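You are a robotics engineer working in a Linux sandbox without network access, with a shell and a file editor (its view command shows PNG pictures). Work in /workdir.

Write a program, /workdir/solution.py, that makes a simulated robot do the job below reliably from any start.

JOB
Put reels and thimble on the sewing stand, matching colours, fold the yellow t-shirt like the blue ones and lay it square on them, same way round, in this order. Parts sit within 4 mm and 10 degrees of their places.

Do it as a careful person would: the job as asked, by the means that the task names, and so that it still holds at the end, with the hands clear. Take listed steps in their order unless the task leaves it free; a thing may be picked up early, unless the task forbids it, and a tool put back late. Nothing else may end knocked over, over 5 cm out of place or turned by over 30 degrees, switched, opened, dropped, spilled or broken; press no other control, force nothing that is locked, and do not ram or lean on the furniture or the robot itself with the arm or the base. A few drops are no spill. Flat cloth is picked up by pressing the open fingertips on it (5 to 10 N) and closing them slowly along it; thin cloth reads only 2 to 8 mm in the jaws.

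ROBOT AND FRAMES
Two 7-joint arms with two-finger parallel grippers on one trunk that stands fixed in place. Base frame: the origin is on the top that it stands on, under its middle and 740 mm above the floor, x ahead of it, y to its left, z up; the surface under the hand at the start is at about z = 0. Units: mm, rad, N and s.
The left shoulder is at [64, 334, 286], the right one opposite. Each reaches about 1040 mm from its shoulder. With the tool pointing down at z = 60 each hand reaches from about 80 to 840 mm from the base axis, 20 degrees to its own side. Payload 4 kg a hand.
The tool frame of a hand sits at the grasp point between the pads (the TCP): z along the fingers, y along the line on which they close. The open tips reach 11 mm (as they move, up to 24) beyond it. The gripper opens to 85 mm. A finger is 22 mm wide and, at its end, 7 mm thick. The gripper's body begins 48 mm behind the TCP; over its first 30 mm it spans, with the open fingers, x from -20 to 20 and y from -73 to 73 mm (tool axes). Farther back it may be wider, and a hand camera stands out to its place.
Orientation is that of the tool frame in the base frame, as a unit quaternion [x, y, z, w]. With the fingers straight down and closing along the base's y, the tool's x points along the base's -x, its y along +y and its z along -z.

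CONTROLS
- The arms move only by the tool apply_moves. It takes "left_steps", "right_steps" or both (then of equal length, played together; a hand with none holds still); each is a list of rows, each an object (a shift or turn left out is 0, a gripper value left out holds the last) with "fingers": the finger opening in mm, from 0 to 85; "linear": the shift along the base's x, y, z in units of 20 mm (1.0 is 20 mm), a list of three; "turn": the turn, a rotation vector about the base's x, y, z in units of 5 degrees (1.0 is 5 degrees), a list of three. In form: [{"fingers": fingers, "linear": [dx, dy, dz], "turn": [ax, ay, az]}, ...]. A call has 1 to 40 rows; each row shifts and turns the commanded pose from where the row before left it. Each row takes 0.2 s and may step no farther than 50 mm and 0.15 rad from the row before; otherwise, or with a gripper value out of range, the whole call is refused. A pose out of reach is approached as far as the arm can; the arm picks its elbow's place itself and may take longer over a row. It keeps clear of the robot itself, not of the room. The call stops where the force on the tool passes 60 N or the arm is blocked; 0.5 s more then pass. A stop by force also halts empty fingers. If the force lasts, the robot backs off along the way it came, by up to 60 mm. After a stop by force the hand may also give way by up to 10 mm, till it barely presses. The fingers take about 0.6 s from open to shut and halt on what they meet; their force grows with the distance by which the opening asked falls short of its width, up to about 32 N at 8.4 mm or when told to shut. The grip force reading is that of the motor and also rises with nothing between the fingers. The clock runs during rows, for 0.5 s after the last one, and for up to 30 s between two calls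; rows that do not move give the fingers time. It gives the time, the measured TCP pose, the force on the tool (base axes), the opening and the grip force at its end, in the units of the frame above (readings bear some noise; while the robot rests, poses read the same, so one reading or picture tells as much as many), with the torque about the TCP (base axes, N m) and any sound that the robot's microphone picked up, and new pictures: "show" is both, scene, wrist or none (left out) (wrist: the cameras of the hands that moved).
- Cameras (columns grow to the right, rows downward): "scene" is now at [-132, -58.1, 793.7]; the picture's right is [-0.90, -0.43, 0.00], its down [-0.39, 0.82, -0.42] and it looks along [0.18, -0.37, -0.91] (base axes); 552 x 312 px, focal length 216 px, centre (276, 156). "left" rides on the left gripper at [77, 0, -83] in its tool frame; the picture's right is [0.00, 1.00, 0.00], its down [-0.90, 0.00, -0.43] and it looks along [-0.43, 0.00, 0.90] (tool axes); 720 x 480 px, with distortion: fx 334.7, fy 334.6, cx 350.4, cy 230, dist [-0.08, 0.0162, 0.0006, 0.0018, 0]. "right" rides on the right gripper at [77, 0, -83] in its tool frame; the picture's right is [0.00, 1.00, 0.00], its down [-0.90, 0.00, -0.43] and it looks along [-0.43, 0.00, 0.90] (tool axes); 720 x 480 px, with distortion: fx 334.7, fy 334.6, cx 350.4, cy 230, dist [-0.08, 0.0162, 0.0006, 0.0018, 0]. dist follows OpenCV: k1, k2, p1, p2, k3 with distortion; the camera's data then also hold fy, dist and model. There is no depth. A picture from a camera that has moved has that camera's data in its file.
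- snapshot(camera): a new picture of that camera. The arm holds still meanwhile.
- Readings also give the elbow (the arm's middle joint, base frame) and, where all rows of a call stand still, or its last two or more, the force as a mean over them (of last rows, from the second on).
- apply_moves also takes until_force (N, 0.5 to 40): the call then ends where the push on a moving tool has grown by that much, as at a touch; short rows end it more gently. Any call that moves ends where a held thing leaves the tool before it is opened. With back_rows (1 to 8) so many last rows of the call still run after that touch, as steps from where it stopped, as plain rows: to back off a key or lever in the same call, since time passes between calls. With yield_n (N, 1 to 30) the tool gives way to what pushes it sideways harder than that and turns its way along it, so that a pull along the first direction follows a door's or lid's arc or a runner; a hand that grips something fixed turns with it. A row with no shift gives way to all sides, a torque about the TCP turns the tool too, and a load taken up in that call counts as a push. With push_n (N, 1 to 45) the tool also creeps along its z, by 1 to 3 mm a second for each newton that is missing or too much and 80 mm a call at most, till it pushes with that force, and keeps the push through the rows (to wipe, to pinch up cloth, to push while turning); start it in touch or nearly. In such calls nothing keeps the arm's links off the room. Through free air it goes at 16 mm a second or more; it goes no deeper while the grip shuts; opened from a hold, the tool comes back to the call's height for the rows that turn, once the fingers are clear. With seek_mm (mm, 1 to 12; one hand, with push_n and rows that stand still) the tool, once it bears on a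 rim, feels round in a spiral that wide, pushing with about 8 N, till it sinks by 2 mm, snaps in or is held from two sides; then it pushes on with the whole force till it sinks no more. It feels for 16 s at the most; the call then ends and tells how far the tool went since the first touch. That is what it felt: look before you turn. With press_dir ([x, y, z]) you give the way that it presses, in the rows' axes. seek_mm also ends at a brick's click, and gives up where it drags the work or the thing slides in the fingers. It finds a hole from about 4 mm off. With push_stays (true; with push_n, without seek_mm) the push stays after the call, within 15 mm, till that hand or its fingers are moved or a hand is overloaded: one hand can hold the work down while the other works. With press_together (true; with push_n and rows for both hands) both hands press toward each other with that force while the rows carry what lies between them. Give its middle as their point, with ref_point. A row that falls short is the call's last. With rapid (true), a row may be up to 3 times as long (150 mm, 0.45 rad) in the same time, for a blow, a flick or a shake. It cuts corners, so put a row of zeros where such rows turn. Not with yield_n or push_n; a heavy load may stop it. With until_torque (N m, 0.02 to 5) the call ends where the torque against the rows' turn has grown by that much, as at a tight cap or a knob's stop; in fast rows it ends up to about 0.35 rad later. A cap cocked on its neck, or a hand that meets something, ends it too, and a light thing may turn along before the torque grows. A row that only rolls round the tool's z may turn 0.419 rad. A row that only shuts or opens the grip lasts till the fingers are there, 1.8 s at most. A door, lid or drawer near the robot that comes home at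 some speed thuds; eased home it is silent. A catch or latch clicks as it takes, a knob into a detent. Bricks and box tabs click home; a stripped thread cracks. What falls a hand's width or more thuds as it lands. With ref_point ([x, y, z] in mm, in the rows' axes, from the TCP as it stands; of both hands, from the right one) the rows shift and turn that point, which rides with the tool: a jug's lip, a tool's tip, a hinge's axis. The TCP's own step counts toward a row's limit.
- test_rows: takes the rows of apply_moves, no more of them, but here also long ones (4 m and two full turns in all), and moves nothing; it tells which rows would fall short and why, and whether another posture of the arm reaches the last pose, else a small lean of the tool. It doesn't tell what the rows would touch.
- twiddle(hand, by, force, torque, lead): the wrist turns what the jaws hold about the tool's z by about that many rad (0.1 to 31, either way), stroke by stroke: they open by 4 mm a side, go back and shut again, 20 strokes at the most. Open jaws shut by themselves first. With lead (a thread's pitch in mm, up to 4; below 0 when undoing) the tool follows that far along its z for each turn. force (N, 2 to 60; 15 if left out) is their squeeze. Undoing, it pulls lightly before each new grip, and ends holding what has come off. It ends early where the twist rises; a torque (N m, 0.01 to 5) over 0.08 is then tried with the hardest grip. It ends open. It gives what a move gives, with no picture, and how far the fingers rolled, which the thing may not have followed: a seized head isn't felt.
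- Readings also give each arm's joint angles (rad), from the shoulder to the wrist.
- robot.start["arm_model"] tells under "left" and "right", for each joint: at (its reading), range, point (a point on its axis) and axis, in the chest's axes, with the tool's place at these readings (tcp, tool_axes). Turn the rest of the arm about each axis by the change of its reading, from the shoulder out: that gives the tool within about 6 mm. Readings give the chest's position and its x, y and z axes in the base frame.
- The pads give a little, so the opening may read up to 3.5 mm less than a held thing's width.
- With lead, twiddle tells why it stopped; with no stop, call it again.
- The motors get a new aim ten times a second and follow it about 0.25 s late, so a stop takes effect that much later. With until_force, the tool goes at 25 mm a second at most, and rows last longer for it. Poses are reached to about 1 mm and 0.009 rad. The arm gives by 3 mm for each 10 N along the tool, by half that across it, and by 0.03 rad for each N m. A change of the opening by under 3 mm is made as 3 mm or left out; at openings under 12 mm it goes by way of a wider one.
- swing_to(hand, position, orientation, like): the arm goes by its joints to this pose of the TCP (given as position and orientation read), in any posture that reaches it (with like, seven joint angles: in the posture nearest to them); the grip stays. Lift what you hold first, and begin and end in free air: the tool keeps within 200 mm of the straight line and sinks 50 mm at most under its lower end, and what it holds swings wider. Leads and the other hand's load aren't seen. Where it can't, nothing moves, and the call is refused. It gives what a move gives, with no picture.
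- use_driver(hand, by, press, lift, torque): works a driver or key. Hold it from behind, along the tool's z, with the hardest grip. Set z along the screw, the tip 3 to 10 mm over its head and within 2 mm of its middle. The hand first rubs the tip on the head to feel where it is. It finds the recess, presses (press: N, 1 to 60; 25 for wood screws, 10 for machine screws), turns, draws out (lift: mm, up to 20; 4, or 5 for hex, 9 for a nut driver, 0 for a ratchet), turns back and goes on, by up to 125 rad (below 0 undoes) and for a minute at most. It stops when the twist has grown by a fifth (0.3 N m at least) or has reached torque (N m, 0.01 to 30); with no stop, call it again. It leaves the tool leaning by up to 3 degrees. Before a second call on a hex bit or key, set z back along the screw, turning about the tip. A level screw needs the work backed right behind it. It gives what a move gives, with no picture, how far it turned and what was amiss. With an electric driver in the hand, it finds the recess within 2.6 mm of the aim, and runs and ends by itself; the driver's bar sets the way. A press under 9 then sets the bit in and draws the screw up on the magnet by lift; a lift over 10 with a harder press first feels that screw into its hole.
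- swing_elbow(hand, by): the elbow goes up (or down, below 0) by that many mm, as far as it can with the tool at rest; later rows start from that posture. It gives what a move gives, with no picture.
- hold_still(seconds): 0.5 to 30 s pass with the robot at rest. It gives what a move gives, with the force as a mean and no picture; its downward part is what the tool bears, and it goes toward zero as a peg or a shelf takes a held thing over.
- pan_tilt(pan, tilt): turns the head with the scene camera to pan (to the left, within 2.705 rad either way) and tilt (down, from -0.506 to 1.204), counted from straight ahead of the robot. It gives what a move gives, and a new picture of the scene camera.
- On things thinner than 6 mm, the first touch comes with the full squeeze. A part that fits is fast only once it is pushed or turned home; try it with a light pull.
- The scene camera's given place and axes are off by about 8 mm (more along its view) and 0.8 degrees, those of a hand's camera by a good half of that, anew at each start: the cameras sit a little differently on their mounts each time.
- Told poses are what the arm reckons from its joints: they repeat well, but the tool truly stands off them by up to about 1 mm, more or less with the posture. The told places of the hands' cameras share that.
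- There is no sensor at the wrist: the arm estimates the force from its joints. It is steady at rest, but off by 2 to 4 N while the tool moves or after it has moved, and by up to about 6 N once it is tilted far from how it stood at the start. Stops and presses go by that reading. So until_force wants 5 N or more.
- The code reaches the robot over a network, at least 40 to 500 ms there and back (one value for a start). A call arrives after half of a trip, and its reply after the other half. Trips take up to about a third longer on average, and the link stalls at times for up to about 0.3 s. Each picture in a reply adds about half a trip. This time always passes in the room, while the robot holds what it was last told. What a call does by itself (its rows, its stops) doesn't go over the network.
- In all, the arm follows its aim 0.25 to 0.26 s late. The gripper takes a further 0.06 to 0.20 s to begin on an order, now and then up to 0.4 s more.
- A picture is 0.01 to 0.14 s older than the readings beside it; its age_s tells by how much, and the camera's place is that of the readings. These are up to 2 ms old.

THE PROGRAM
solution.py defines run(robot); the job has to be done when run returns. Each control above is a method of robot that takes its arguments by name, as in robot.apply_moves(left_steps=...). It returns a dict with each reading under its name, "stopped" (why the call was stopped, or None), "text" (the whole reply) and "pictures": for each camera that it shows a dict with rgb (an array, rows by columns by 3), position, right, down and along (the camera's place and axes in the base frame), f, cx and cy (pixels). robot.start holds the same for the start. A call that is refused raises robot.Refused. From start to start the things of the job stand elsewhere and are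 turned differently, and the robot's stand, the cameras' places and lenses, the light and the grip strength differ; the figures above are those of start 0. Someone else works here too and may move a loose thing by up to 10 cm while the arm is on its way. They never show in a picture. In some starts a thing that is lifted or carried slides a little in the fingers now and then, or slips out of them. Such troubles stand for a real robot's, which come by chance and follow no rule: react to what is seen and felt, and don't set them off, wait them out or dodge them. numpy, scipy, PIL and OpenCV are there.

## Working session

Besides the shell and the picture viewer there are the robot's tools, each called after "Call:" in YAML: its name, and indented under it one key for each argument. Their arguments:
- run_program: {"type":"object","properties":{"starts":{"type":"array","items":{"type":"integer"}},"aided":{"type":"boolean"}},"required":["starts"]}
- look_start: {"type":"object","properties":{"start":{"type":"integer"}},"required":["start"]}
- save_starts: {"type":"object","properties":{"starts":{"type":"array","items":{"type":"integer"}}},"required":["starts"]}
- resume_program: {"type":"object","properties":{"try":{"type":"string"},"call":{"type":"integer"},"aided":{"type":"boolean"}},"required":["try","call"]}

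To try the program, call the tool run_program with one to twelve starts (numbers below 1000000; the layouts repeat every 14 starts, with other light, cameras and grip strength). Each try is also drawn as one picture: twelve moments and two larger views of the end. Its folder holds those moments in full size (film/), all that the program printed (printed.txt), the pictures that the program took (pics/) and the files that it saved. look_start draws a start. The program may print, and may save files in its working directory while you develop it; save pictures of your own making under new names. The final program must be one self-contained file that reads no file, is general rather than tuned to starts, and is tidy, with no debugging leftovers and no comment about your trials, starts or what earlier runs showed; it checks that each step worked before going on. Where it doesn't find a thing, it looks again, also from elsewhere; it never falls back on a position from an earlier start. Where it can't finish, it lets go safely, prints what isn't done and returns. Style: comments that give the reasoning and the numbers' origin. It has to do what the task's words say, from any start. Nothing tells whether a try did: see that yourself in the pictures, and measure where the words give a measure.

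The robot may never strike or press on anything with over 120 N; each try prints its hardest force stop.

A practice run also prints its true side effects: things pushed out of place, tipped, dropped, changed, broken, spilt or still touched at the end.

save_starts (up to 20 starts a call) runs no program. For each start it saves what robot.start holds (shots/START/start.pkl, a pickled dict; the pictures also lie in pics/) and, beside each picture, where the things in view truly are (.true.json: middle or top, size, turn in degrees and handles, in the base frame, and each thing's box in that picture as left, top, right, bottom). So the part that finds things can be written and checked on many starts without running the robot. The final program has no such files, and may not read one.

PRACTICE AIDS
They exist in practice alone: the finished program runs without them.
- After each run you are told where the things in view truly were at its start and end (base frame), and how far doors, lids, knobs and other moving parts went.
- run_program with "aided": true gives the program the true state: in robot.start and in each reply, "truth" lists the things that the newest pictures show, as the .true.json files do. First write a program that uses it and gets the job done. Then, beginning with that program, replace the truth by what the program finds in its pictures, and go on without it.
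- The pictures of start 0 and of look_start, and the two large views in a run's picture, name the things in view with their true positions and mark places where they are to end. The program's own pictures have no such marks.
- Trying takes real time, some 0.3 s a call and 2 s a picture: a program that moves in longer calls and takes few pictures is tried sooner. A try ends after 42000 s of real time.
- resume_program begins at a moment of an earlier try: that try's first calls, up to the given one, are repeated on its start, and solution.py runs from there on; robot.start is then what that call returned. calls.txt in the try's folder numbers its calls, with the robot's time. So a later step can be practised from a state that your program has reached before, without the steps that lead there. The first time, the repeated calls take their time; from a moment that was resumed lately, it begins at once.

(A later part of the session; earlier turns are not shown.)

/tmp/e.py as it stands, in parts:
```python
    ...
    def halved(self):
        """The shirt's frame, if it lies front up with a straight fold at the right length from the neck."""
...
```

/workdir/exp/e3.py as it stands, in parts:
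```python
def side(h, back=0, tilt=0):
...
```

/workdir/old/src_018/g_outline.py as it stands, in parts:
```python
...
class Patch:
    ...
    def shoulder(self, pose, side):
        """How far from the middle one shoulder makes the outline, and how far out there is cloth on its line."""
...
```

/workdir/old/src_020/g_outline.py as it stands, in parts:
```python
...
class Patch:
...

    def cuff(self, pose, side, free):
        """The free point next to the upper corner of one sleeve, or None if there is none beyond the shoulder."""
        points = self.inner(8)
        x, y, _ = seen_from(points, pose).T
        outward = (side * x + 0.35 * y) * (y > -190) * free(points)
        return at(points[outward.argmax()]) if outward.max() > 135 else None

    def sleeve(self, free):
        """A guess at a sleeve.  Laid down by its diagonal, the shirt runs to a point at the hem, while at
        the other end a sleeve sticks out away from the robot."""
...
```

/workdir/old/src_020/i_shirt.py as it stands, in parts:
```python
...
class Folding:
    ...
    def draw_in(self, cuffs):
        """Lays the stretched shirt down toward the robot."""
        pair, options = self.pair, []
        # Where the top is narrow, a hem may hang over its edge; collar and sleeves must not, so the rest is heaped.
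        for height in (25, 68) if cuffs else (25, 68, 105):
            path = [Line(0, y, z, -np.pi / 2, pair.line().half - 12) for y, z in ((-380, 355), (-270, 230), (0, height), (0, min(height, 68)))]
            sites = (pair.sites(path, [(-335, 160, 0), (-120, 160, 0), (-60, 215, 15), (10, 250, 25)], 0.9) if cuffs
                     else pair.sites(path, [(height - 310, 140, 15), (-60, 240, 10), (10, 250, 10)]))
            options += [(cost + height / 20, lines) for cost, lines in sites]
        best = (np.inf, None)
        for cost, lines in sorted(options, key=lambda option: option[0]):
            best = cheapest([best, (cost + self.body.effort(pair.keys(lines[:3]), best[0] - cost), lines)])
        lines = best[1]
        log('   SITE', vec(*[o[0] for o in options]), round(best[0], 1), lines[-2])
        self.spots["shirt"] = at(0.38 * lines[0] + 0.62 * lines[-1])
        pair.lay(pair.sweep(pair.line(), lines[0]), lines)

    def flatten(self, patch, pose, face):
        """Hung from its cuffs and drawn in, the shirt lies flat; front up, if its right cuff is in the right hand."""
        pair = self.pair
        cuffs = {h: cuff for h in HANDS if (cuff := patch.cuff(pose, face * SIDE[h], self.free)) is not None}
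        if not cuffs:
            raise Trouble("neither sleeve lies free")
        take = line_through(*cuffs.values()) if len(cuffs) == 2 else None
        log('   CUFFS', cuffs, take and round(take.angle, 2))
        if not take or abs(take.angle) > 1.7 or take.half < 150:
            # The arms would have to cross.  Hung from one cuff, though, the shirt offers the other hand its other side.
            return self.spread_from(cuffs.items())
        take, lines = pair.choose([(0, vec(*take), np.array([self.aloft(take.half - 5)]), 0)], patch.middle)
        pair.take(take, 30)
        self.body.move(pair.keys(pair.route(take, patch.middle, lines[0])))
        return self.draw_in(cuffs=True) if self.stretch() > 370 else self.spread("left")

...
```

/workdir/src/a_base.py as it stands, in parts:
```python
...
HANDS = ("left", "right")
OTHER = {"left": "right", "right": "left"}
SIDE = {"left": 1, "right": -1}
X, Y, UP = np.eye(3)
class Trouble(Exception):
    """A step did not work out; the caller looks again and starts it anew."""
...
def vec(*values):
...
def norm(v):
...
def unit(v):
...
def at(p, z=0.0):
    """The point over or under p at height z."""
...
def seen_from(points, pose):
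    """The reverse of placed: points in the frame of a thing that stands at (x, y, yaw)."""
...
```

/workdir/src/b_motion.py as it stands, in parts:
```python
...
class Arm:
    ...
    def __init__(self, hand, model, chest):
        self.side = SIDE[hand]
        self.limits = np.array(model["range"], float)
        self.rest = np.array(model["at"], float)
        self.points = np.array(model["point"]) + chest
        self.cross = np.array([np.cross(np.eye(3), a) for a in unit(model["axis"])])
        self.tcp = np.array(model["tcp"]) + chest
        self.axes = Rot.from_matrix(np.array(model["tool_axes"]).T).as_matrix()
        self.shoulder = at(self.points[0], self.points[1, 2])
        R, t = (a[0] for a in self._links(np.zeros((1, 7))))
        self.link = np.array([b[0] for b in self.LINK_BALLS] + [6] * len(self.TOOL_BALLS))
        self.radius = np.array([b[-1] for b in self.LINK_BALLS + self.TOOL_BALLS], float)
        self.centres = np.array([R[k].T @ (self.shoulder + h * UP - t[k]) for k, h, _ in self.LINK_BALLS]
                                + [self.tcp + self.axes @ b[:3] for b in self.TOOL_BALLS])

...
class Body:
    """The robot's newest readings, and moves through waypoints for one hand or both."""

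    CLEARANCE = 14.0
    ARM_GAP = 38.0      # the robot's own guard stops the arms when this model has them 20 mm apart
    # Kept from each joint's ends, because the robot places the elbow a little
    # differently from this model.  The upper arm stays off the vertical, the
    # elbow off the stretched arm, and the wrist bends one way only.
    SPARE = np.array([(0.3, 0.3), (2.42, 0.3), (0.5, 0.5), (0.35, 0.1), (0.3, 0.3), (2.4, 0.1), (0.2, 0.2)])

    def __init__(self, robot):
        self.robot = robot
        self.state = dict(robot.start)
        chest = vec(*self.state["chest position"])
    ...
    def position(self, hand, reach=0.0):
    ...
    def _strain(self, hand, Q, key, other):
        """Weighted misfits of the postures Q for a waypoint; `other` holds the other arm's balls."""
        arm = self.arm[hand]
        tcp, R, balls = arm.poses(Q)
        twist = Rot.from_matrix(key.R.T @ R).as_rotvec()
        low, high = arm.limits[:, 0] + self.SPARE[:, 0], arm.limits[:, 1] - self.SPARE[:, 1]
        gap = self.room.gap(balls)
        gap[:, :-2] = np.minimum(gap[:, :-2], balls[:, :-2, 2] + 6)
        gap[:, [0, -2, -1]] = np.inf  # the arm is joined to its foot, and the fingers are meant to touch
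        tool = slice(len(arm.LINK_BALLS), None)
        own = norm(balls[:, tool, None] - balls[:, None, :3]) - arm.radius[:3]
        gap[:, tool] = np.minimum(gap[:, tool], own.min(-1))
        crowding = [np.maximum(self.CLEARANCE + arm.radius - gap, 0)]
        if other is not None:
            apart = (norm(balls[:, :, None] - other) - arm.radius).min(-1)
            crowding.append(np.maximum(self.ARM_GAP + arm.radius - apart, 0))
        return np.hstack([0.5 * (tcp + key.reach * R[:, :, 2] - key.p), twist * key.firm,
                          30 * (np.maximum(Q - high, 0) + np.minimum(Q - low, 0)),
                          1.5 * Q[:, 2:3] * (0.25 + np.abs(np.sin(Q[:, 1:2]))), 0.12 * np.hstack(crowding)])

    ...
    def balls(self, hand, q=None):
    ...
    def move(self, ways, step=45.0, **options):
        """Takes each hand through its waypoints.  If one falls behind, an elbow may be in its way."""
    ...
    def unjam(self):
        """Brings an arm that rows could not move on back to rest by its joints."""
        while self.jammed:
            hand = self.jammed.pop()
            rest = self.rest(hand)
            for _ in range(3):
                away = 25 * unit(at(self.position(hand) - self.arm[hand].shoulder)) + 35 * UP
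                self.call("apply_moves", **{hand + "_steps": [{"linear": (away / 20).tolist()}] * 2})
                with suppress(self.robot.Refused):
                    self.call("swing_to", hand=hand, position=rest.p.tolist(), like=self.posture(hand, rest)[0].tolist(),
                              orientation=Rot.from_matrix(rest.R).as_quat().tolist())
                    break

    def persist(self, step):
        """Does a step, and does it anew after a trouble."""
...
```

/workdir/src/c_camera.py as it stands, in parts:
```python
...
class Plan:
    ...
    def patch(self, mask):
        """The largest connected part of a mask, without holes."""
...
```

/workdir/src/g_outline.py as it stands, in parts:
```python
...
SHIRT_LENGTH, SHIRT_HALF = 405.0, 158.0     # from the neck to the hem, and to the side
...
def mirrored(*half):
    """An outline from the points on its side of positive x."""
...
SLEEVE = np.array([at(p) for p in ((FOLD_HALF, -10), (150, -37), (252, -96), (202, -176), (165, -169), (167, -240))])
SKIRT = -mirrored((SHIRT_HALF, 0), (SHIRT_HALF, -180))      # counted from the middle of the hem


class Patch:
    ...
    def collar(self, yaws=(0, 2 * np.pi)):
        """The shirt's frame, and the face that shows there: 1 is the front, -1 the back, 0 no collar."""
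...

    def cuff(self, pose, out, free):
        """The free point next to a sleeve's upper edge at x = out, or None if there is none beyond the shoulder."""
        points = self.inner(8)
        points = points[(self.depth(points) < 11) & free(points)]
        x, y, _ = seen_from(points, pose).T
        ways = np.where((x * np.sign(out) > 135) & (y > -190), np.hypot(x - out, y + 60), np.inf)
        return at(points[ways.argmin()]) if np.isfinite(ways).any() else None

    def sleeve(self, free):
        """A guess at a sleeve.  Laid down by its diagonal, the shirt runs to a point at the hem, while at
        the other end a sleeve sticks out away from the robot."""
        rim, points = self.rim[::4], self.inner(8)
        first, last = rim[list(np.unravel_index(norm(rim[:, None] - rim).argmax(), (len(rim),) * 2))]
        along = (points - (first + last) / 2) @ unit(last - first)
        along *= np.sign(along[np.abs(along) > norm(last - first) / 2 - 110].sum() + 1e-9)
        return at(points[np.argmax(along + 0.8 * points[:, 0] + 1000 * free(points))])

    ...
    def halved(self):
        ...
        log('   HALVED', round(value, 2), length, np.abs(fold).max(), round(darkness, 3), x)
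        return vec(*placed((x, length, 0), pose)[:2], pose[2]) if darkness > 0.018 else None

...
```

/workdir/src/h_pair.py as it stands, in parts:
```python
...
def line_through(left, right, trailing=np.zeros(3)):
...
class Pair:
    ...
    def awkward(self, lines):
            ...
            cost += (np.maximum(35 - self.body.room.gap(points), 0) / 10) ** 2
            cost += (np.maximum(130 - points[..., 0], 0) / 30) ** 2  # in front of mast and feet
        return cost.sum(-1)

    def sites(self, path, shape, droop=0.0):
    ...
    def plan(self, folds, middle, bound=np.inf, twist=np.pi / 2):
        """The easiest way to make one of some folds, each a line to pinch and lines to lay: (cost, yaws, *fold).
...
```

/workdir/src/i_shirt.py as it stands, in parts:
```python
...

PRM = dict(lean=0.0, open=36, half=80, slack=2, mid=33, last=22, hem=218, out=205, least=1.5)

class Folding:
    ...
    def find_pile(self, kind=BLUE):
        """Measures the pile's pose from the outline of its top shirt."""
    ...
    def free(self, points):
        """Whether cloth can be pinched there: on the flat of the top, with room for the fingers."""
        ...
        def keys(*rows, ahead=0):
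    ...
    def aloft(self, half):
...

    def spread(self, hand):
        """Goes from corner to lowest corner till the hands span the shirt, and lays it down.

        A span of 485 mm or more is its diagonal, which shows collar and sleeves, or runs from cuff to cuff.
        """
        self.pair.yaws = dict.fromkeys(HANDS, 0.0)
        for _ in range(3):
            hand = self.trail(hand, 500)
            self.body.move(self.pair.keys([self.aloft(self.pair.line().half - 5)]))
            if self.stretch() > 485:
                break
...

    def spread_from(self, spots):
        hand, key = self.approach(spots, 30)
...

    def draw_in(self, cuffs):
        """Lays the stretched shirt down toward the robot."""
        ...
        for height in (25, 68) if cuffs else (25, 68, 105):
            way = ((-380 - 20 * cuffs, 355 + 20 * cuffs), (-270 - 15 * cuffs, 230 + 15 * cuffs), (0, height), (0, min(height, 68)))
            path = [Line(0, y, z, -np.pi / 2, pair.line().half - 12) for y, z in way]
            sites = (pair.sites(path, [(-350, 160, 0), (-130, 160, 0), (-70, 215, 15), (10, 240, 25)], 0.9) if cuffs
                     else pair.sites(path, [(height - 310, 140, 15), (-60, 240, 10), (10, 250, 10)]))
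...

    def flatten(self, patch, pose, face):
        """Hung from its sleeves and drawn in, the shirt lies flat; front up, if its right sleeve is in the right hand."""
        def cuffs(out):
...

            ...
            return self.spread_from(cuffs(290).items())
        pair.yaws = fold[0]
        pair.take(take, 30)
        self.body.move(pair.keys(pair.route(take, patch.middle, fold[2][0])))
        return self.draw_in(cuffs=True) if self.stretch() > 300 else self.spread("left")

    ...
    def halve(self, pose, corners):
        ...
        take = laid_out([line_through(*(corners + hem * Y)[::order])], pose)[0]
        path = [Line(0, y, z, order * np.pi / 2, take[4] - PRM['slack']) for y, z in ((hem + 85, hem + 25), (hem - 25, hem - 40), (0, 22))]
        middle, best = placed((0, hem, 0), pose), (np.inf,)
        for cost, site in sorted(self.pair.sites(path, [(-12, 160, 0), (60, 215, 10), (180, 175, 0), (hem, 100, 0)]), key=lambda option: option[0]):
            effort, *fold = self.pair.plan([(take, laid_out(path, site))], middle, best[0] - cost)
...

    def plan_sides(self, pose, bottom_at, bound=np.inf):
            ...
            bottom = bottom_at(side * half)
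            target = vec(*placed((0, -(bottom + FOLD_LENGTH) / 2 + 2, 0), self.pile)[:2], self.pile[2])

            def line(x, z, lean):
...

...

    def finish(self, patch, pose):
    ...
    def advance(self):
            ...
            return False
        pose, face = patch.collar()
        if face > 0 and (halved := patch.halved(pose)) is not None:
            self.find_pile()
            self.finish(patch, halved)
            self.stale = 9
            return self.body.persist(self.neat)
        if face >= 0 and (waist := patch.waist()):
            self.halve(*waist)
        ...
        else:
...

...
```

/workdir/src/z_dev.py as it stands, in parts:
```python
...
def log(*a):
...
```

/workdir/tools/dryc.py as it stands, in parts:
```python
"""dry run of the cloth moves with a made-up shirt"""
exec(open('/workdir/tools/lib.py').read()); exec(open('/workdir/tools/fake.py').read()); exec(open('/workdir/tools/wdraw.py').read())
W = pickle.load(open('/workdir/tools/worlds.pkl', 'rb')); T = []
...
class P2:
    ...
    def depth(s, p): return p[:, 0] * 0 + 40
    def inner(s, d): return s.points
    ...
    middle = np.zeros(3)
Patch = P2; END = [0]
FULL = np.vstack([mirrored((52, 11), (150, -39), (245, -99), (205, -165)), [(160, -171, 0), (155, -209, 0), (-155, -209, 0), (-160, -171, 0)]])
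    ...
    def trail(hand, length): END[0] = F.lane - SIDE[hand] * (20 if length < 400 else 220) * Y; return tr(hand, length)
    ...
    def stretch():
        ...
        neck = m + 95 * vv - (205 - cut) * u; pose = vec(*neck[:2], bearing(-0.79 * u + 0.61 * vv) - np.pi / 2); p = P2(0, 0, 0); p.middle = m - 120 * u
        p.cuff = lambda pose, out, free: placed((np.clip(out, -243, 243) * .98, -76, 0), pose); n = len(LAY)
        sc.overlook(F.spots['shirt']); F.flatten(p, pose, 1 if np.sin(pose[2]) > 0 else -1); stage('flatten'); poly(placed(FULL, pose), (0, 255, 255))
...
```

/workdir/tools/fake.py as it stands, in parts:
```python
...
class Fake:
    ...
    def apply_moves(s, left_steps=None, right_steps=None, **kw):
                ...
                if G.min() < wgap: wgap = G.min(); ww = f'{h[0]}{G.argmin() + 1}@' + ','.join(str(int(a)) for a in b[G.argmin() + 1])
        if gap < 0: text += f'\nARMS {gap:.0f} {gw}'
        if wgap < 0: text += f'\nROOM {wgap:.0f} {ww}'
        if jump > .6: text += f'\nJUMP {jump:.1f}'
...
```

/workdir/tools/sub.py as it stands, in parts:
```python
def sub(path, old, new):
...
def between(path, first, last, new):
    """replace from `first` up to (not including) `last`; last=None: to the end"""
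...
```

```bash
cd /workdir && cp -r src old/src_023 && python3 - <<'EOF'
exec(open('tools/sub.py').read())
sub('g_outline', "SKIRT = -mirrored((SHIRT_HALF, 0), (SHIRT_HALF, -180))      # counted from the middle of the hem\n", "")
sub('g_outline', "if darkness > 0.018 else None", "if darkness * value > 0.019 else None")
between('g_outline', "    def cuff(self", "    def sleeve(self", '''    def cuff(self, pose, side, free):
        """The free point next to a sleeve's upper corner, or None if there is none beyond the shoulder."""
        points = self.inner(8)
        points = points[(self.depth(points) < 11) & free(points)]
        x, y, _ = seen_from(points, pose).T
        ways = np.where((side * x > 135) & (y > -190), np.hypot(side * x - 290, y + 60), np.inf)
        return at(points[ways.argmin()]) if np.isfinite(ways).any() else None

''')
sub('i_shirt', ", out=205, least", ", pat=10, least")
between('i_shirt', "    def spread(self, hand)", "    def spread_from", '''    def spread(self, hand):
        """From one corner, takes the farthest other one too and lays the shirt down between them.  That is mostly
        its diagonal, which shows collar and sleeves, or the line from cuff to cuff."""
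        self.pair.yaws = dict.fromkeys(HANDS, 0.0)
        self.trail(hand, 500)
        self.body.move(self.pair.keys([self.aloft(self.pair.line().half - 5)]))
        self.stretch()
        self.draw_in(cuffs=False)

''')
sub('i_shirt', """            way = ((-380 - 20 * cuffs, 355 + 20 * cuffs), (-270 - 15 * cuffs, 230 + 15 * cuffs), (0, height), (0, min(height, 68)))
""", """            way = ((-380, 355), (-270, 230), (0, height), (0, min(height, 68)))
""")
sub('i_shirt', "[(-350, 160, 0), (-130, 160, 0), (-70, 215, 15), (10, 240, 25)]", "[(-335, 160, 0), (-120, 160, 0), (-60, 215, 15), (10, 250, 25)]")
between('i_shirt', '        """Hung from its sleeves and drawn in', "        pair.yaws = fold[0]", '''        """Hung from its cuffs and drawn in, the shirt lies flat; front up, if its right cuff is in the right hand."""
        pair, fold = self.pair, None
        cuffs = {h: cuff for h in HANDS if (cuff := patch.cuff(pose, face * SIDE[h], self.free)) is not None}
        if not cuffs:
            raise Trouble("neither sleeve lies free")
        log('   CUFFS', face, {h: np.int_(seen_from(p, pose))[:2].tolist() for h, p in cuffs.items()})
        take = line_through(*cuffs.values()) if len(cuffs) == 2 else None
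        if take and take.half > 170 and abs(take.angle) < 2.2:
            cost, *fold = pair.plan([(vec(*take), np.array([self.aloft(take.half - 5)]))], patch.middle, 6 + 2 * self.stale, twist=0)
            log('   CHOSEN', round(cost, 1), round(take.angle, 2))
        if not fold:
            # The arms would have to cross.  Hung from one cuff, though, the shirt offers the other hand its other side.
            return self.spread_from(cuffs.items())
''')
sub('i_shirt', "self.stretch() > 300", "self.stretch() > 370")
sub('i_shirt', "((hem + 85, hem + 25), (hem - 25, hem - 40), (0, 22))", "((hem + 44, hem + 14), (hem - 25, hem - 40), (0, 22))")
sub('i_shirt', "[(-12, 160, 0), (60, 215, 10)", "[(-12, 160, 20), (60, 215, 10)")
sub('i_shirt', "/ 2 + 2, 0), self.pile)", "/ 2 + 5, 0), self.pile)")
sub('i_shirt', """        pose, face = patch.collar()
        if face > 0 and (halved := patch.halved(pose)) is not None:
            self.find_pile()
            self.finish(patch, halved)
            self.stale = 9
            return self.body.persist(self.neat)
""", """        if (pose := patch.halved()) is not None:
            self.find_pile()
            self.finish(patch, pose)
            self.stale = 9
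            return self.body.persist(self.neat)
        pose, face = patch.collar()
""")
sub('b_motion', """    ARM_GAP = 38.0      # the robot's own guard stops the arms when this model has them 20 mm apart
""", "")
sub('b_motion', """            apart = (norm(balls[:, :, None] - other) - arm.radius).min(-1)
            crowding.append(np.maximum(self.ARM_GAP + arm.radius - apart, 0))
""", """            apart = (norm(balls[:, :, None] - other) - arm.berth).min(-1)
            crowding.append(np.maximum(arm.berth - apart, 0))
""")
sub('b_motion', """        self.centres = np.array([R[k].T""", """        # The room kept from the other arm: the robot's own guard stops two links 22 mm apart, two hands 5 mm apart.
        self.berth = self.radius + np.where(self.link < 6, 32, 18)
        self.centres = np.array([R[k].T""")
sub('b_motion', """                away = 25 * unit(at(self.position(hand) - self.arm[hand].shoulder)) + 35 * UP
""", """                away = 26 * UP + sum(20 * unit(at(self.position(hand) - p))
                                     for p in (self.arm[hand].shoulder, self.position(OTHER[hand])))
""")
sub('h_pair', """            cost += (np.maximum(130 - points[..., 0], 0) / 30) ** 2  # in front of mast and feet
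""", """            cost += (np.maximum(130 - points[..., 0], 0) / 30) ** 2  # in front of mast and feet
            cost += 6 * sum(norm(points - p) < 50 for p in self.body.missed[hand])
""")
sub('tools/fake.py', "if gap < 0: text += f'\\nARMS", "if gap < 20: text += f'\\nARMS")
sub('tools/dryc.py', "Patch = P2;", "SKIRT = -mirrored((SHIRT_HALF, 0), (SHIRT_HALF, -180)); Patch = P2;")
sub('tools/dryc.py', "np.clip(out, -243, 243) * .98", "out * 238")
EOF
sed -n 35,60p tools/fake.py
```

```text
        for i in range(len(next(iter(rows.values())))):
            dt = 0.2
            for h, r in rows.items():
                d = vec(*r[i].get('linear', (0, 0, 0))) * 20; w = np.radians(vec(*r[i].get('turn', (0, 0, 0))) * 5); k = 3 if kw.get('rapid') else 1
                assert norm(d) <= 50 * k and norm(w) <= .15 * k and len(r) <= 40
                s.w[h] = r[i].get('fingers', s.w[h])
                cmd[h] = cmd[h][0] + d, Rot.from_rotvec(w).as_matrix() @ cmd[h][1]
                ep, er, dq = s.track(h, *cmd[h]); dt = max(dt, dq / 0.8); jump = max(jump, dq)
                if (ep > 3 or er > .03) and 'SHORT' not in text: text += f'\nSHORT {h} row {i} {ep:.0f}mm {er:.2f}rad q={np.round(s.q[h], 2).tolist()}'
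            s.t += dt
            B = [s.arm[h].pose(s.q[h])[2] for h in HANDS]; rad = s.arm['left'].radius
            G = norm(B[0][:, None] - B[1]) - rad[:, None] - rad
            if G.min() < gap: gap = G.min(); gw = '%d/%d' % np.unravel_index(G.argmin(), G.shape)
            for h, b in zip(HANDS, B) if s.room else ():
                G = (np.minimum(s.room.gap(b), b[:, 2]) - rad)[1:-2]
                if G.min() < wgap: wgap = G.min(); ww = f'{h[0]}{G.argmin() + 1}@' + ','.join(str(int(a)) for a in b[G.argmin() + 1])
        if gap < 20: text += f'\nARMS {gap:.0f} {gw}'
        if wgap < 0: text += f'\nROOM {wgap:.0f} {ww}'
        if jump > .6: text += f'\nJUMP {jump:.1f}'
        if text: s.bad.append(text.replace('\n', ' '))
        s.t += .6; r = s.reply(text)
        if 'until_force' in kw: r['stopped'] = 'the force on the tool changed by as much as was asked'
        return r
    def hold_still(s, **k): return s.reply()
    def pan_tilt(s, **k): return s.reply()
    def snapshot(s, **k): return dict(stopped=None, text='taken', pictures={})
```

```bash
cd /workdir && TAGS=end,aside COLS=3 python3 tools/ends.py 022 25 44 174 && echo ok
```

```text
ok
```

View /workdir/pics/m.png

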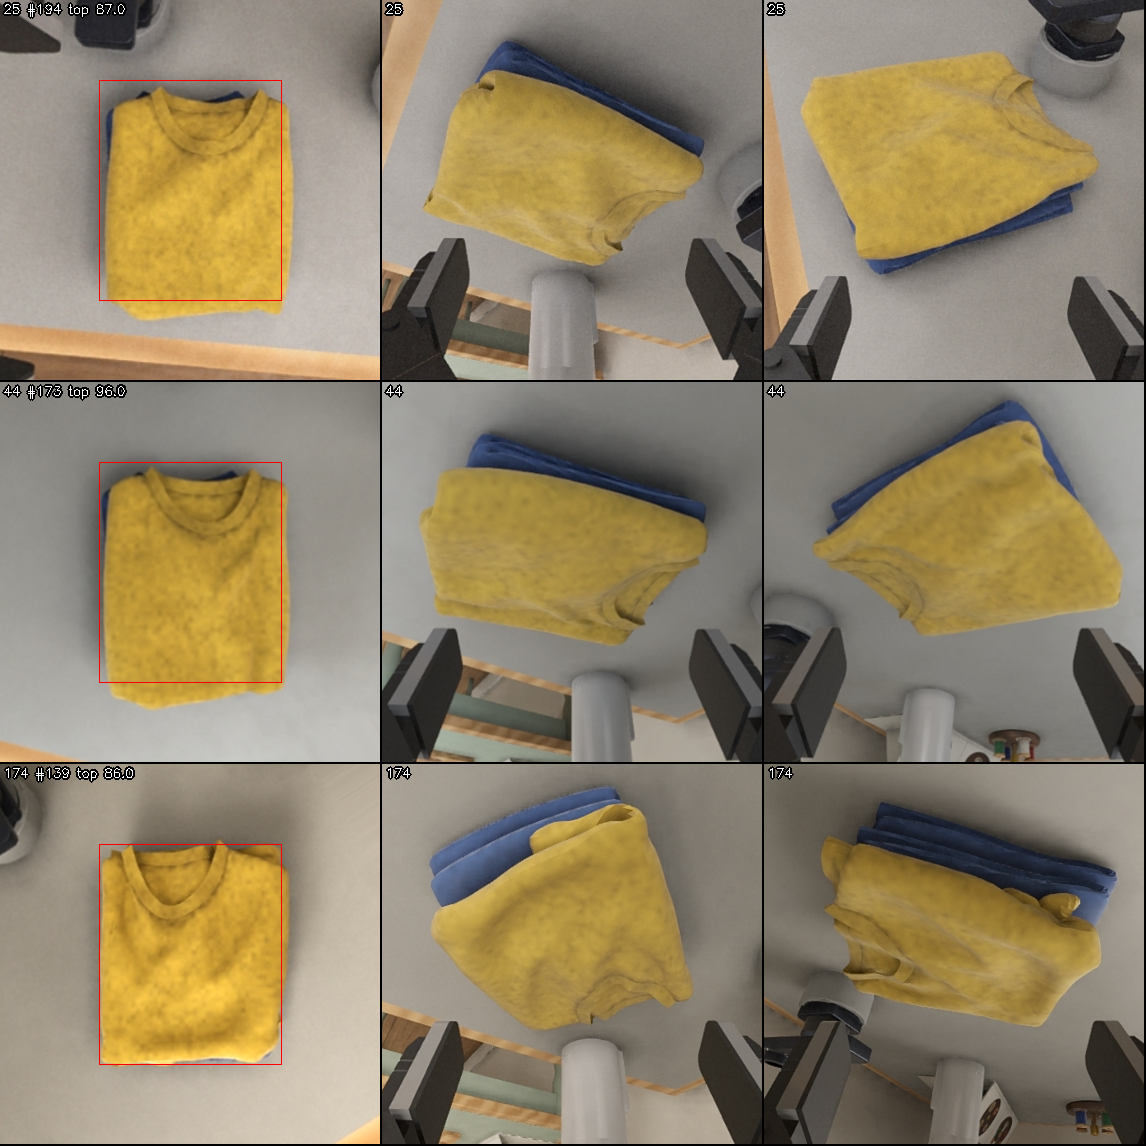

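```bash
cd /workdir && time bash /tmp/dry2.sh 5:0 10:0 7:0 11:1 0:1 4:0 8:1 13:0
```

```text
5:0 | out 10 | grab 38 S9.6 [ 162.5 -158.5 105.   0.2 240.   0.   0. ] | spread 63 C6 -0.42 S9.2 [162.5 -53.5 105.  0.2 196. | flatten 97 C25.9 [-1.6 -1.6] [342.5   6.5   0. ] | halve 118  ARMS 13 6/6 C16.5 [ 1.6 -1.6] [253.  -73.5  -1.6] [242.8 429.6  -1.4] | finish 172  ARMS 10 0/10  ARMS 19 0/10 | out 190 
10:0 | out 14 | grab 42 S9.9 [ 170.5 -158.5 105.   0.2 240.   0.   0. ] | spread 67 C6 -0.42 S9.6 [170.5  6.5 105.  0. 196. | flatten 102 C24.5 [ 1.6 -1.6] [350.5  51.5   0.2] | halve 128  ARMS -48 6/6  JUMP 0.9 C13.8 [-1.6 -1.6] [281.9 -47.    1.8] [217.  432.1   1.2] | finish 181  ARMS 17 15/14 | out 208 
7:0 | out 4 | grab 32 S5.6 [150.5 291.5 68.  0. 240. | spread 56 C6 -0.66 S6.5 [135.5 336.5 105.  0. 196. | flatten 92 C10.3 [1.6 1.6] [570.5 141.5   0.2] | halve 113 C10.3 [-1.6 -1.6] [501.9  43.    1.8] [232.4  -4.1  -1.4] | finish 179  ARMS 4 6/4  SHORT left row 0 13mm 0.02rad q=[0.6, -0.27, -0.33, 2.53, 3.05, 0.17, -1.02] ARMS 0 15/17  ARMS 10 15/17 | out 185 
11:1 | out 4 | grab 29 S4.7 [ 147.5 -302.5  68.   0.  240.   0.   0. ] | spread 55 C1.3 0.66 S6.2 [ 162.5 -317.5  25.   0.2 196.   0.   0. ] | flatten 81 C15.6 [-1.6 -1.6] [ 357.5 -347.5    0. ] | halve 100 C7.7 [ 1.6 -1.6] [ 268.  -267.5   -1.6] [215.5 175.4  -1.5] | finish 162  JUMP 0.8  ARMS 13 1/13 | out 170 
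0:1 | out 3 | grab 25 S1.5 [ 155.5 -302.5  25.   0.  240.   0.   0. ] | spread 51 C0.4 0.66 S2.5 [ 170.5 -317.5  25.   0.2 196.   0.   0. ] | flatten 74 C5.7 [-1.6  1.6] [ 425.5 -287.5    0.2] | halve 96 C4.2 [ 1.6 -1.6] [ 319.9 -230.4   -1.3] [352.  138.9  -1.9] | finish 152  JUMP 0.9 | out 158 
4:0 | out 5 | grab 32 S5.3 [ 256.5 -374.5  68.   0.5 240.   0.   0. ] | spread 55 C0.3 -0.19 S2.5 [ 136.5 -329.5  25.   0.  196.   0.   0. ] | flatten 76 C10.1 [-1.6  1.6] [ 436.5 -269.5    0.7] | halve 97 C5.1 [1.6 1.6] [ 316.5 -266.    -0.9] [285.9  60.3  -1.8] | finish 138 | out 142 
8:1 | out 3 | grab 25 S2.1 [ 128.5 -306.5  25.   0.  240.   0.   0. ] | spread 49 C0.3 0.66 S3.2 [ 128.5 -336.5  25.   0.  196.   0.   0. ] | flatten 73 C9.2 [-1.6 -1.6] [ 398.5 -276.5    0.2] | halve 93 C4.9 [ 1.6 -1.6] [ 292.9 -219.4   -1.3] [262.1 143.7  -1.8] | finish 148  JUMP 0.9 | out 156 
13:0 | out 5 | grab 28 S2.0 [ 204.5 -351.5  25.   0.2 240.   0.   0. ] | spread 53 C0.4 -0.42 S2.6 [ 204.5 -351.5  25.   0.2 196.   0.   0. ] | flatten 77 C5.3 [-1.6 -1.6] [ 444.5 -306.5    0.2] | halve 96 C4.5 [1.6 1.6] [ 338.9 -249.4   -1.3] [351.5  70.2  -1.8] | finish 133 | out 137 
real	2m48.881s
user	4m38.191s
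sys	0m1.990s
```

View /tmp/d1.png

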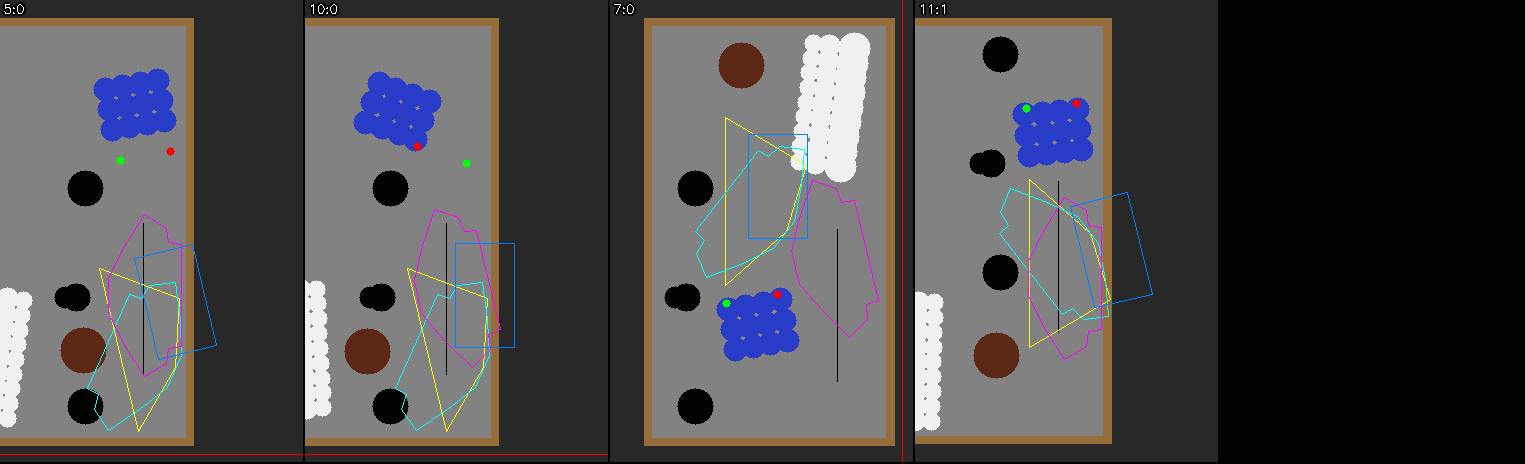

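```bash
cd /workdir && awk '/^5:0/,/^10:0/' /tmp/d1.txt | sed -n '/flatten 97/,$p' | cut -c1-230; echo; awk '/^10:0/,/^7:0/' /tmp/d1.txt | sed -n '/flatten 102/,/halve 128/p' | cut -c1-230
```

```text
  flatten 97;apply overlook 8 100 [384,119,380] [0.6,0.2,-0.0,1.4,0.0,1.6,-0.6] [384,-160,380] [0.8,0.2,0.4,1.4,-0.1,1.7,-0.4] 
   OPTION [342.5   6.5  90. ] [ 6.9  4.8 14.1]
   OPTION [342.5  51.5 103.4] [ 7.5  4.9 13.5]
   OPTION [342.5 -38.5  76.6] [ 8.3  5.1 12.4]
   OPTION [327.5  96.5 116.7] [15.1  4.   6.8]
   OPTION [327.5  -8.5  63.3] [19.   5.2  1.7]
   CHOSEN 25.9 [-1.6 -1.6] [342.5   6.5   0. ]
apply take 14 103 [176,99,216] [0.8,0.3,-0.4,2.0,0.1,1.2,0.1] [248,-184,215] [1.0,0.2,0.5,2.0,-0.1,1.3,-1.8] 
apply pinch 5 105 [177,91,56] [0.9,0.5,-0.2,2.4,0.3,0.4,-0.1] [240,-174,56] [1.1,0.5,0.4,2.4,-0.1,0.4,-2.1] 
apply pinch 12 108 [177,91,34] [1.0,0.5,-0.2,2.4,0.4,0.3,-0.2] [240,-174,35] [1.1,0.5,0.3,2.5,-0.1,0.3,-2.0] 
apply lay 12 111 [75,137,247] [1.2,0.1,-0.7,2.1,0.3,1.4,-0.3] [83,-122,246] [1.5,0.2,0.2,2.0,-0.1,1.5,-2.8] 
apply lay 20 116 [342,142,39] [0.5,0.6,-0.1,2.2,0.1,0.4,0.9] [342,-129,39] [0.7,0.6,0.2,2.2,-0.2,0.4,-1.9]  ARMS 13 6/6
apply let_go 1 117 [342,142,39] [0.5,0.6,-0.1,2.2,0.1,0.4,0.9] [342,-129,39] [0.7,0.6,0.2,2.2,-0.2,0.4,-1.9] 
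apply let_go 3 118 [342,142,118] [0.5,0.4,-0.1,2.1,0.1,0.6,0.9] [342,-129,119] [0.8,0.4,0.3,2.1,-0.2,0.7,-2.0] 
  halve 118  ARMS 13 6/6;apply overlook 13 122 [337,146,380] [0.7,0.2,0.2,1.4,-0.0,1.8,-0.5] [337,-133,380] [0.6,0.2,0.0,1.4,-0.0,1.7,-0.6] 
apply look_from 10 124 [298,362,376] [0.1,0.1,0.4,1.6,-0.1,1.8,1.0] [337,-133,380] [0.6,0.2,0.0,1.4,-0.0,1.7,-0.6] 
apply look_from 9 127 [252,610,372] [-0.7,0.4,0.7,1.3,-0.3,1.9,2.9] [337,-133,380] [0.6,0.2,0.0,1.4,-0.0,1.7,-0.6] 
   NEAT {'a': 0.0}
   CHOSEN 16.5 [ 1.6 -1.6] [253.  -73.5  -1.6] [242.8 429.6  -1.4]
swing take 0 129 [252,610,372] [-1.1,0.4,0.0,1.3,-0.1,1.9,2.7] [337,-133,380] [0.6,0.2,0.0,1.4,-0.0,1.7,-0.6] 
apply take 12 132 [389,444,333] [-0.6,0.2,-0.1,1.6,-0.2,1.5,1.3] [261,-120,338] [0.6,0.3,-0.3,1.5,0.0,1.8,0.7] 
apply take 12 135 [526,274,295] [0.1,0.4,-0.1,1.4,0.0,1.4,-0.1] [181,-107,297] [0.6,0.3,-0.7,1.7,0.2,1.6,1.8] 
apply take 11 138 [402,-73,216] [0.8,0.6,-0.1,1.3,0.1,1.2,-0.9] [103,-68,216] [0.8,0.3,-0.7,1.9,0.2,1.2,1.5] 
apply pinch 5 139 [332,-73,56] [0.8,0.8,-0.2,1.6,0.0,0.9,-0.9] [176,-73,56] [0.7,0.5,-0.5,2.3,0.5,0.4,1.6] 
apply pinch 12 142 [332,-73,35] [0.8,0.8,-0.2,1.6,0.0,0.8,-0.9] [176,-73,34] [0.8,0.6,-0.4,2.4,0.5,0.3,1.5] 
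apply lay 16 146 [333,45,440] [0.5,0.2,-0.1,1.2,-0.3,1.8,-1.0] [204,-33,440] [0.3,0.3,-0.9,1.2,-0.0,1.9,2.4] 
swing lay 0 148 [333,45,440] [0.5,0.2,-0.1,1.2,-0.3,1.8,-1.0] [204,-33,440] [0.9,0.2,0.0,1.3,-0.2,1.9,2.7] 
apply lay 15 152 [333,380,416] [-0.3,0.2,0.2,1.4,-0.3,2.0,0.3] [190,340,413] [1.0,0.9,-0.4,0.4,-0.5,1.7,2.1] 
apply lay 18 156 [288,576,289] [-0.7,0.1,0.5,1.9,-0.4,1.2,1.3] [151,536,283] [1.2,1.1,-0.3,0.6,-0.5,0.9,2.2] 
apply lay 17 160 [315,451,78] [-0.8,0.6,0.3,2.2,-0.8,0.9,1.6] [170,413,80] [1.3,1.3,0.1,0.4,-0.3,1.4,1.7] 
apply let_go 1 161 [315,451,78] [-0.8,0.6,0.3,2.2,-0.8,0.9,1.6] [170,413,80] [1.3,1.3,0.1,0.4,-0.3,1.4,1.7] 
apply let_go 3 162 [303,477,149] [-0.8,0.4,0.3,2.1,-0.7,1.1,1.5] [180,405,158] [1.3,1.2,0.1,0.2,-0.3,1.6,1.6]  ARMS 10 0/10
apply lay 11 165 [340,493,179] [-0.6,0.3,0.4,2.2,-0.6,0.9,1.3] [202,384,186] [1.3,1.0,0.2,0.6,-0.4,1.4,0.9]  ARMS 19 0/10
apply lay 11 168 [400,521,226] [-0.4,0.2,0.4,1.9,-0.4,1.0,1.0] [235,354,232] [1.4,0.9,0.5,0.6,-0.5,1.4,-0.5] 
swing lay 0 169 [400,521,226] [-0.4,0.2,0.4,1.9,-0.4,1.0,1.0] [235,354,232] [1.3,0.9,-0.0,0.6,-0.0,1.4,-0.7] 
apply lay 10 172 [301,590,316] [-0.5,0.2,0.5,1.6,-0.1,1.5,0.9] [299,287,316] [1.2,0.9,0.1,0.4,-0.1,1.8,-1.2] 
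  finish 172  ARMS 10 0/10  ARMS 19 0/10;apply look_from 13 175 [252,610,372] [-0.9,0.4,0.3,1.3,-0.2,1.9,2.7] [299,287,316] [1.2,0.9,0.1,0.4,-0.1,1.8,-1.2] 
   NEAT {'a': 0.0}
   PUSH right 78 [-0.2  1.   0. ] [np.float64(0.0), np.float64(0.0), np.float64(0.0), np.float64(0.0), np.float64(0.0)]
apply make_way 10 178 [295,646,376] [-0.7,0.3,0.5,1.3,-0.3,1.7,1.6] [299,287,316] [1.2,0.9,0.1,0.4,-0.1,1.8,-1.2] 
apply make_way 10 180 [339,682,379] [-0.4,0.4,0.8,1.2,-0.3,1.6,0.2] [299,287,316] [1.2,0.9,0.1,0.4,-0.1,1.8,-1.2] 
apply push 14 184 [339,682,379] [-0.4,0.4,0.8,1.2,-0.3,1.6,0.2] [248,373,139] [1.0,0.9,-0.5,1.2,0.1,0.6,0.5] 
apply push 29 190 [339,682,379] [-0.4,0.4,0.8,1.2,-0.3,1.6,0.2] [235,450,139] [1.1,1.1,-0.4,0.9,0.1,0.7,0.4] 
  out 190; cpu 48
10:0swing look_from 0 2 [329,632,420] [-0.7,0.3,0.0,1.1,0.2,1.9,0.8] [329,55,419] [0.6,0.6,-0.7,0.8,0.2,1.9,-1.1] 

  flatten 102;apply overlook 7 104 [396,146,380] [0.1,0.3,-0.6,1.4,0.1,1.6,-0.6] [396,-133,380] [0.8,0.2,0.3,1.4,-0.1,1.6,-0.5] 
   OPTION [350.5   6.5  90. ] [ 5.1  3.2 16.2]
   OPTION [350.5  51.5 103.4] [ 6.5  4.8 13.2]
   OPTION [350.5 -38.5  76.6] [ 6.5  2.8 15.2]
   OPTION [335.5  81.5 116.7] [15.6  2.3  6.6]
   OPTION [335.5 -83.5  63.3] [15.6  2.1  6.7]
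   CHOSEN 24.5 [ 1.6 -1.6] [350.5  51.5   0.2]
apply take 16 108 [223,153,216] [0.4,0.2,-0.4,2.0,0.0,1.3,-2.4] [222,-139,216] [1.2,0.2,0.4,2.0,-0.1,1.3,-2.3] 
apply pinch 5 110 [218,142,56] [0.7,0.5,-0.2,2.4,0.4,0.4,-2.9] [218,-130,56] [1.2,0.5,0.3,2.4,-0.2,0.4,-2.3] 
apply pinch 12 113 [218,142,34] [0.8,0.5,-0.2,2.4,0.5,0.3,-3.0] [218,-130,34] [1.1,0.5,0.3,2.4,-0.3,0.3,-2.2] 
apply lay 15 117 [201,128,261] [0.7,0.2,-0.7,1.9,0.4,1.5,-2.9] [234,-130,262] [1.2,0.2,0.4,1.8,-0.1,1.5,-2.2] 
apply lay 14 120 [76,123,243] [0.5,0.3,-0.2,2.2,-0.5,1.4,-2.4] [127,-133,246] [1.6,0.2,0.3,2.0,0.1,1.5,-2.7]  ARMS -48 6/6
apply lay 21 126 [319,183,38] [0.8,0.6,0.3,2.3,-0.5,0.4,-1.8] [381,-80,39] [0.8,0.7,0.3,2.0,-0.3,0.5,-1.7]  JUMP 0.9
apply let_go 1 127 [319,183,38] [0.8,0.6,0.3,2.3,-0.5,0.4,-1.8] [381,-80,39] [0.8,0.7,0.3,2.0,-0.3,0.5,-1.7] 
apply let_go 3 128 [321,182,118] [0.9,0.3,0.5,2.2,-0.3,0.7,-2.0] [381,-80,118] [0.9,0.5,0.4,1.9,-0.2,0.8,-1.8] 
  halve 128  ARMS -48 6/6  JUMP 0.9;apply overlook 14 131 [348,171,380] [0.7,0.2,0.3,1.4,0.0,1.8,-0.5] [348,-108,380] [0.8,0.2,0.1,1.4,-0.0,1.7,-0.6] 
```

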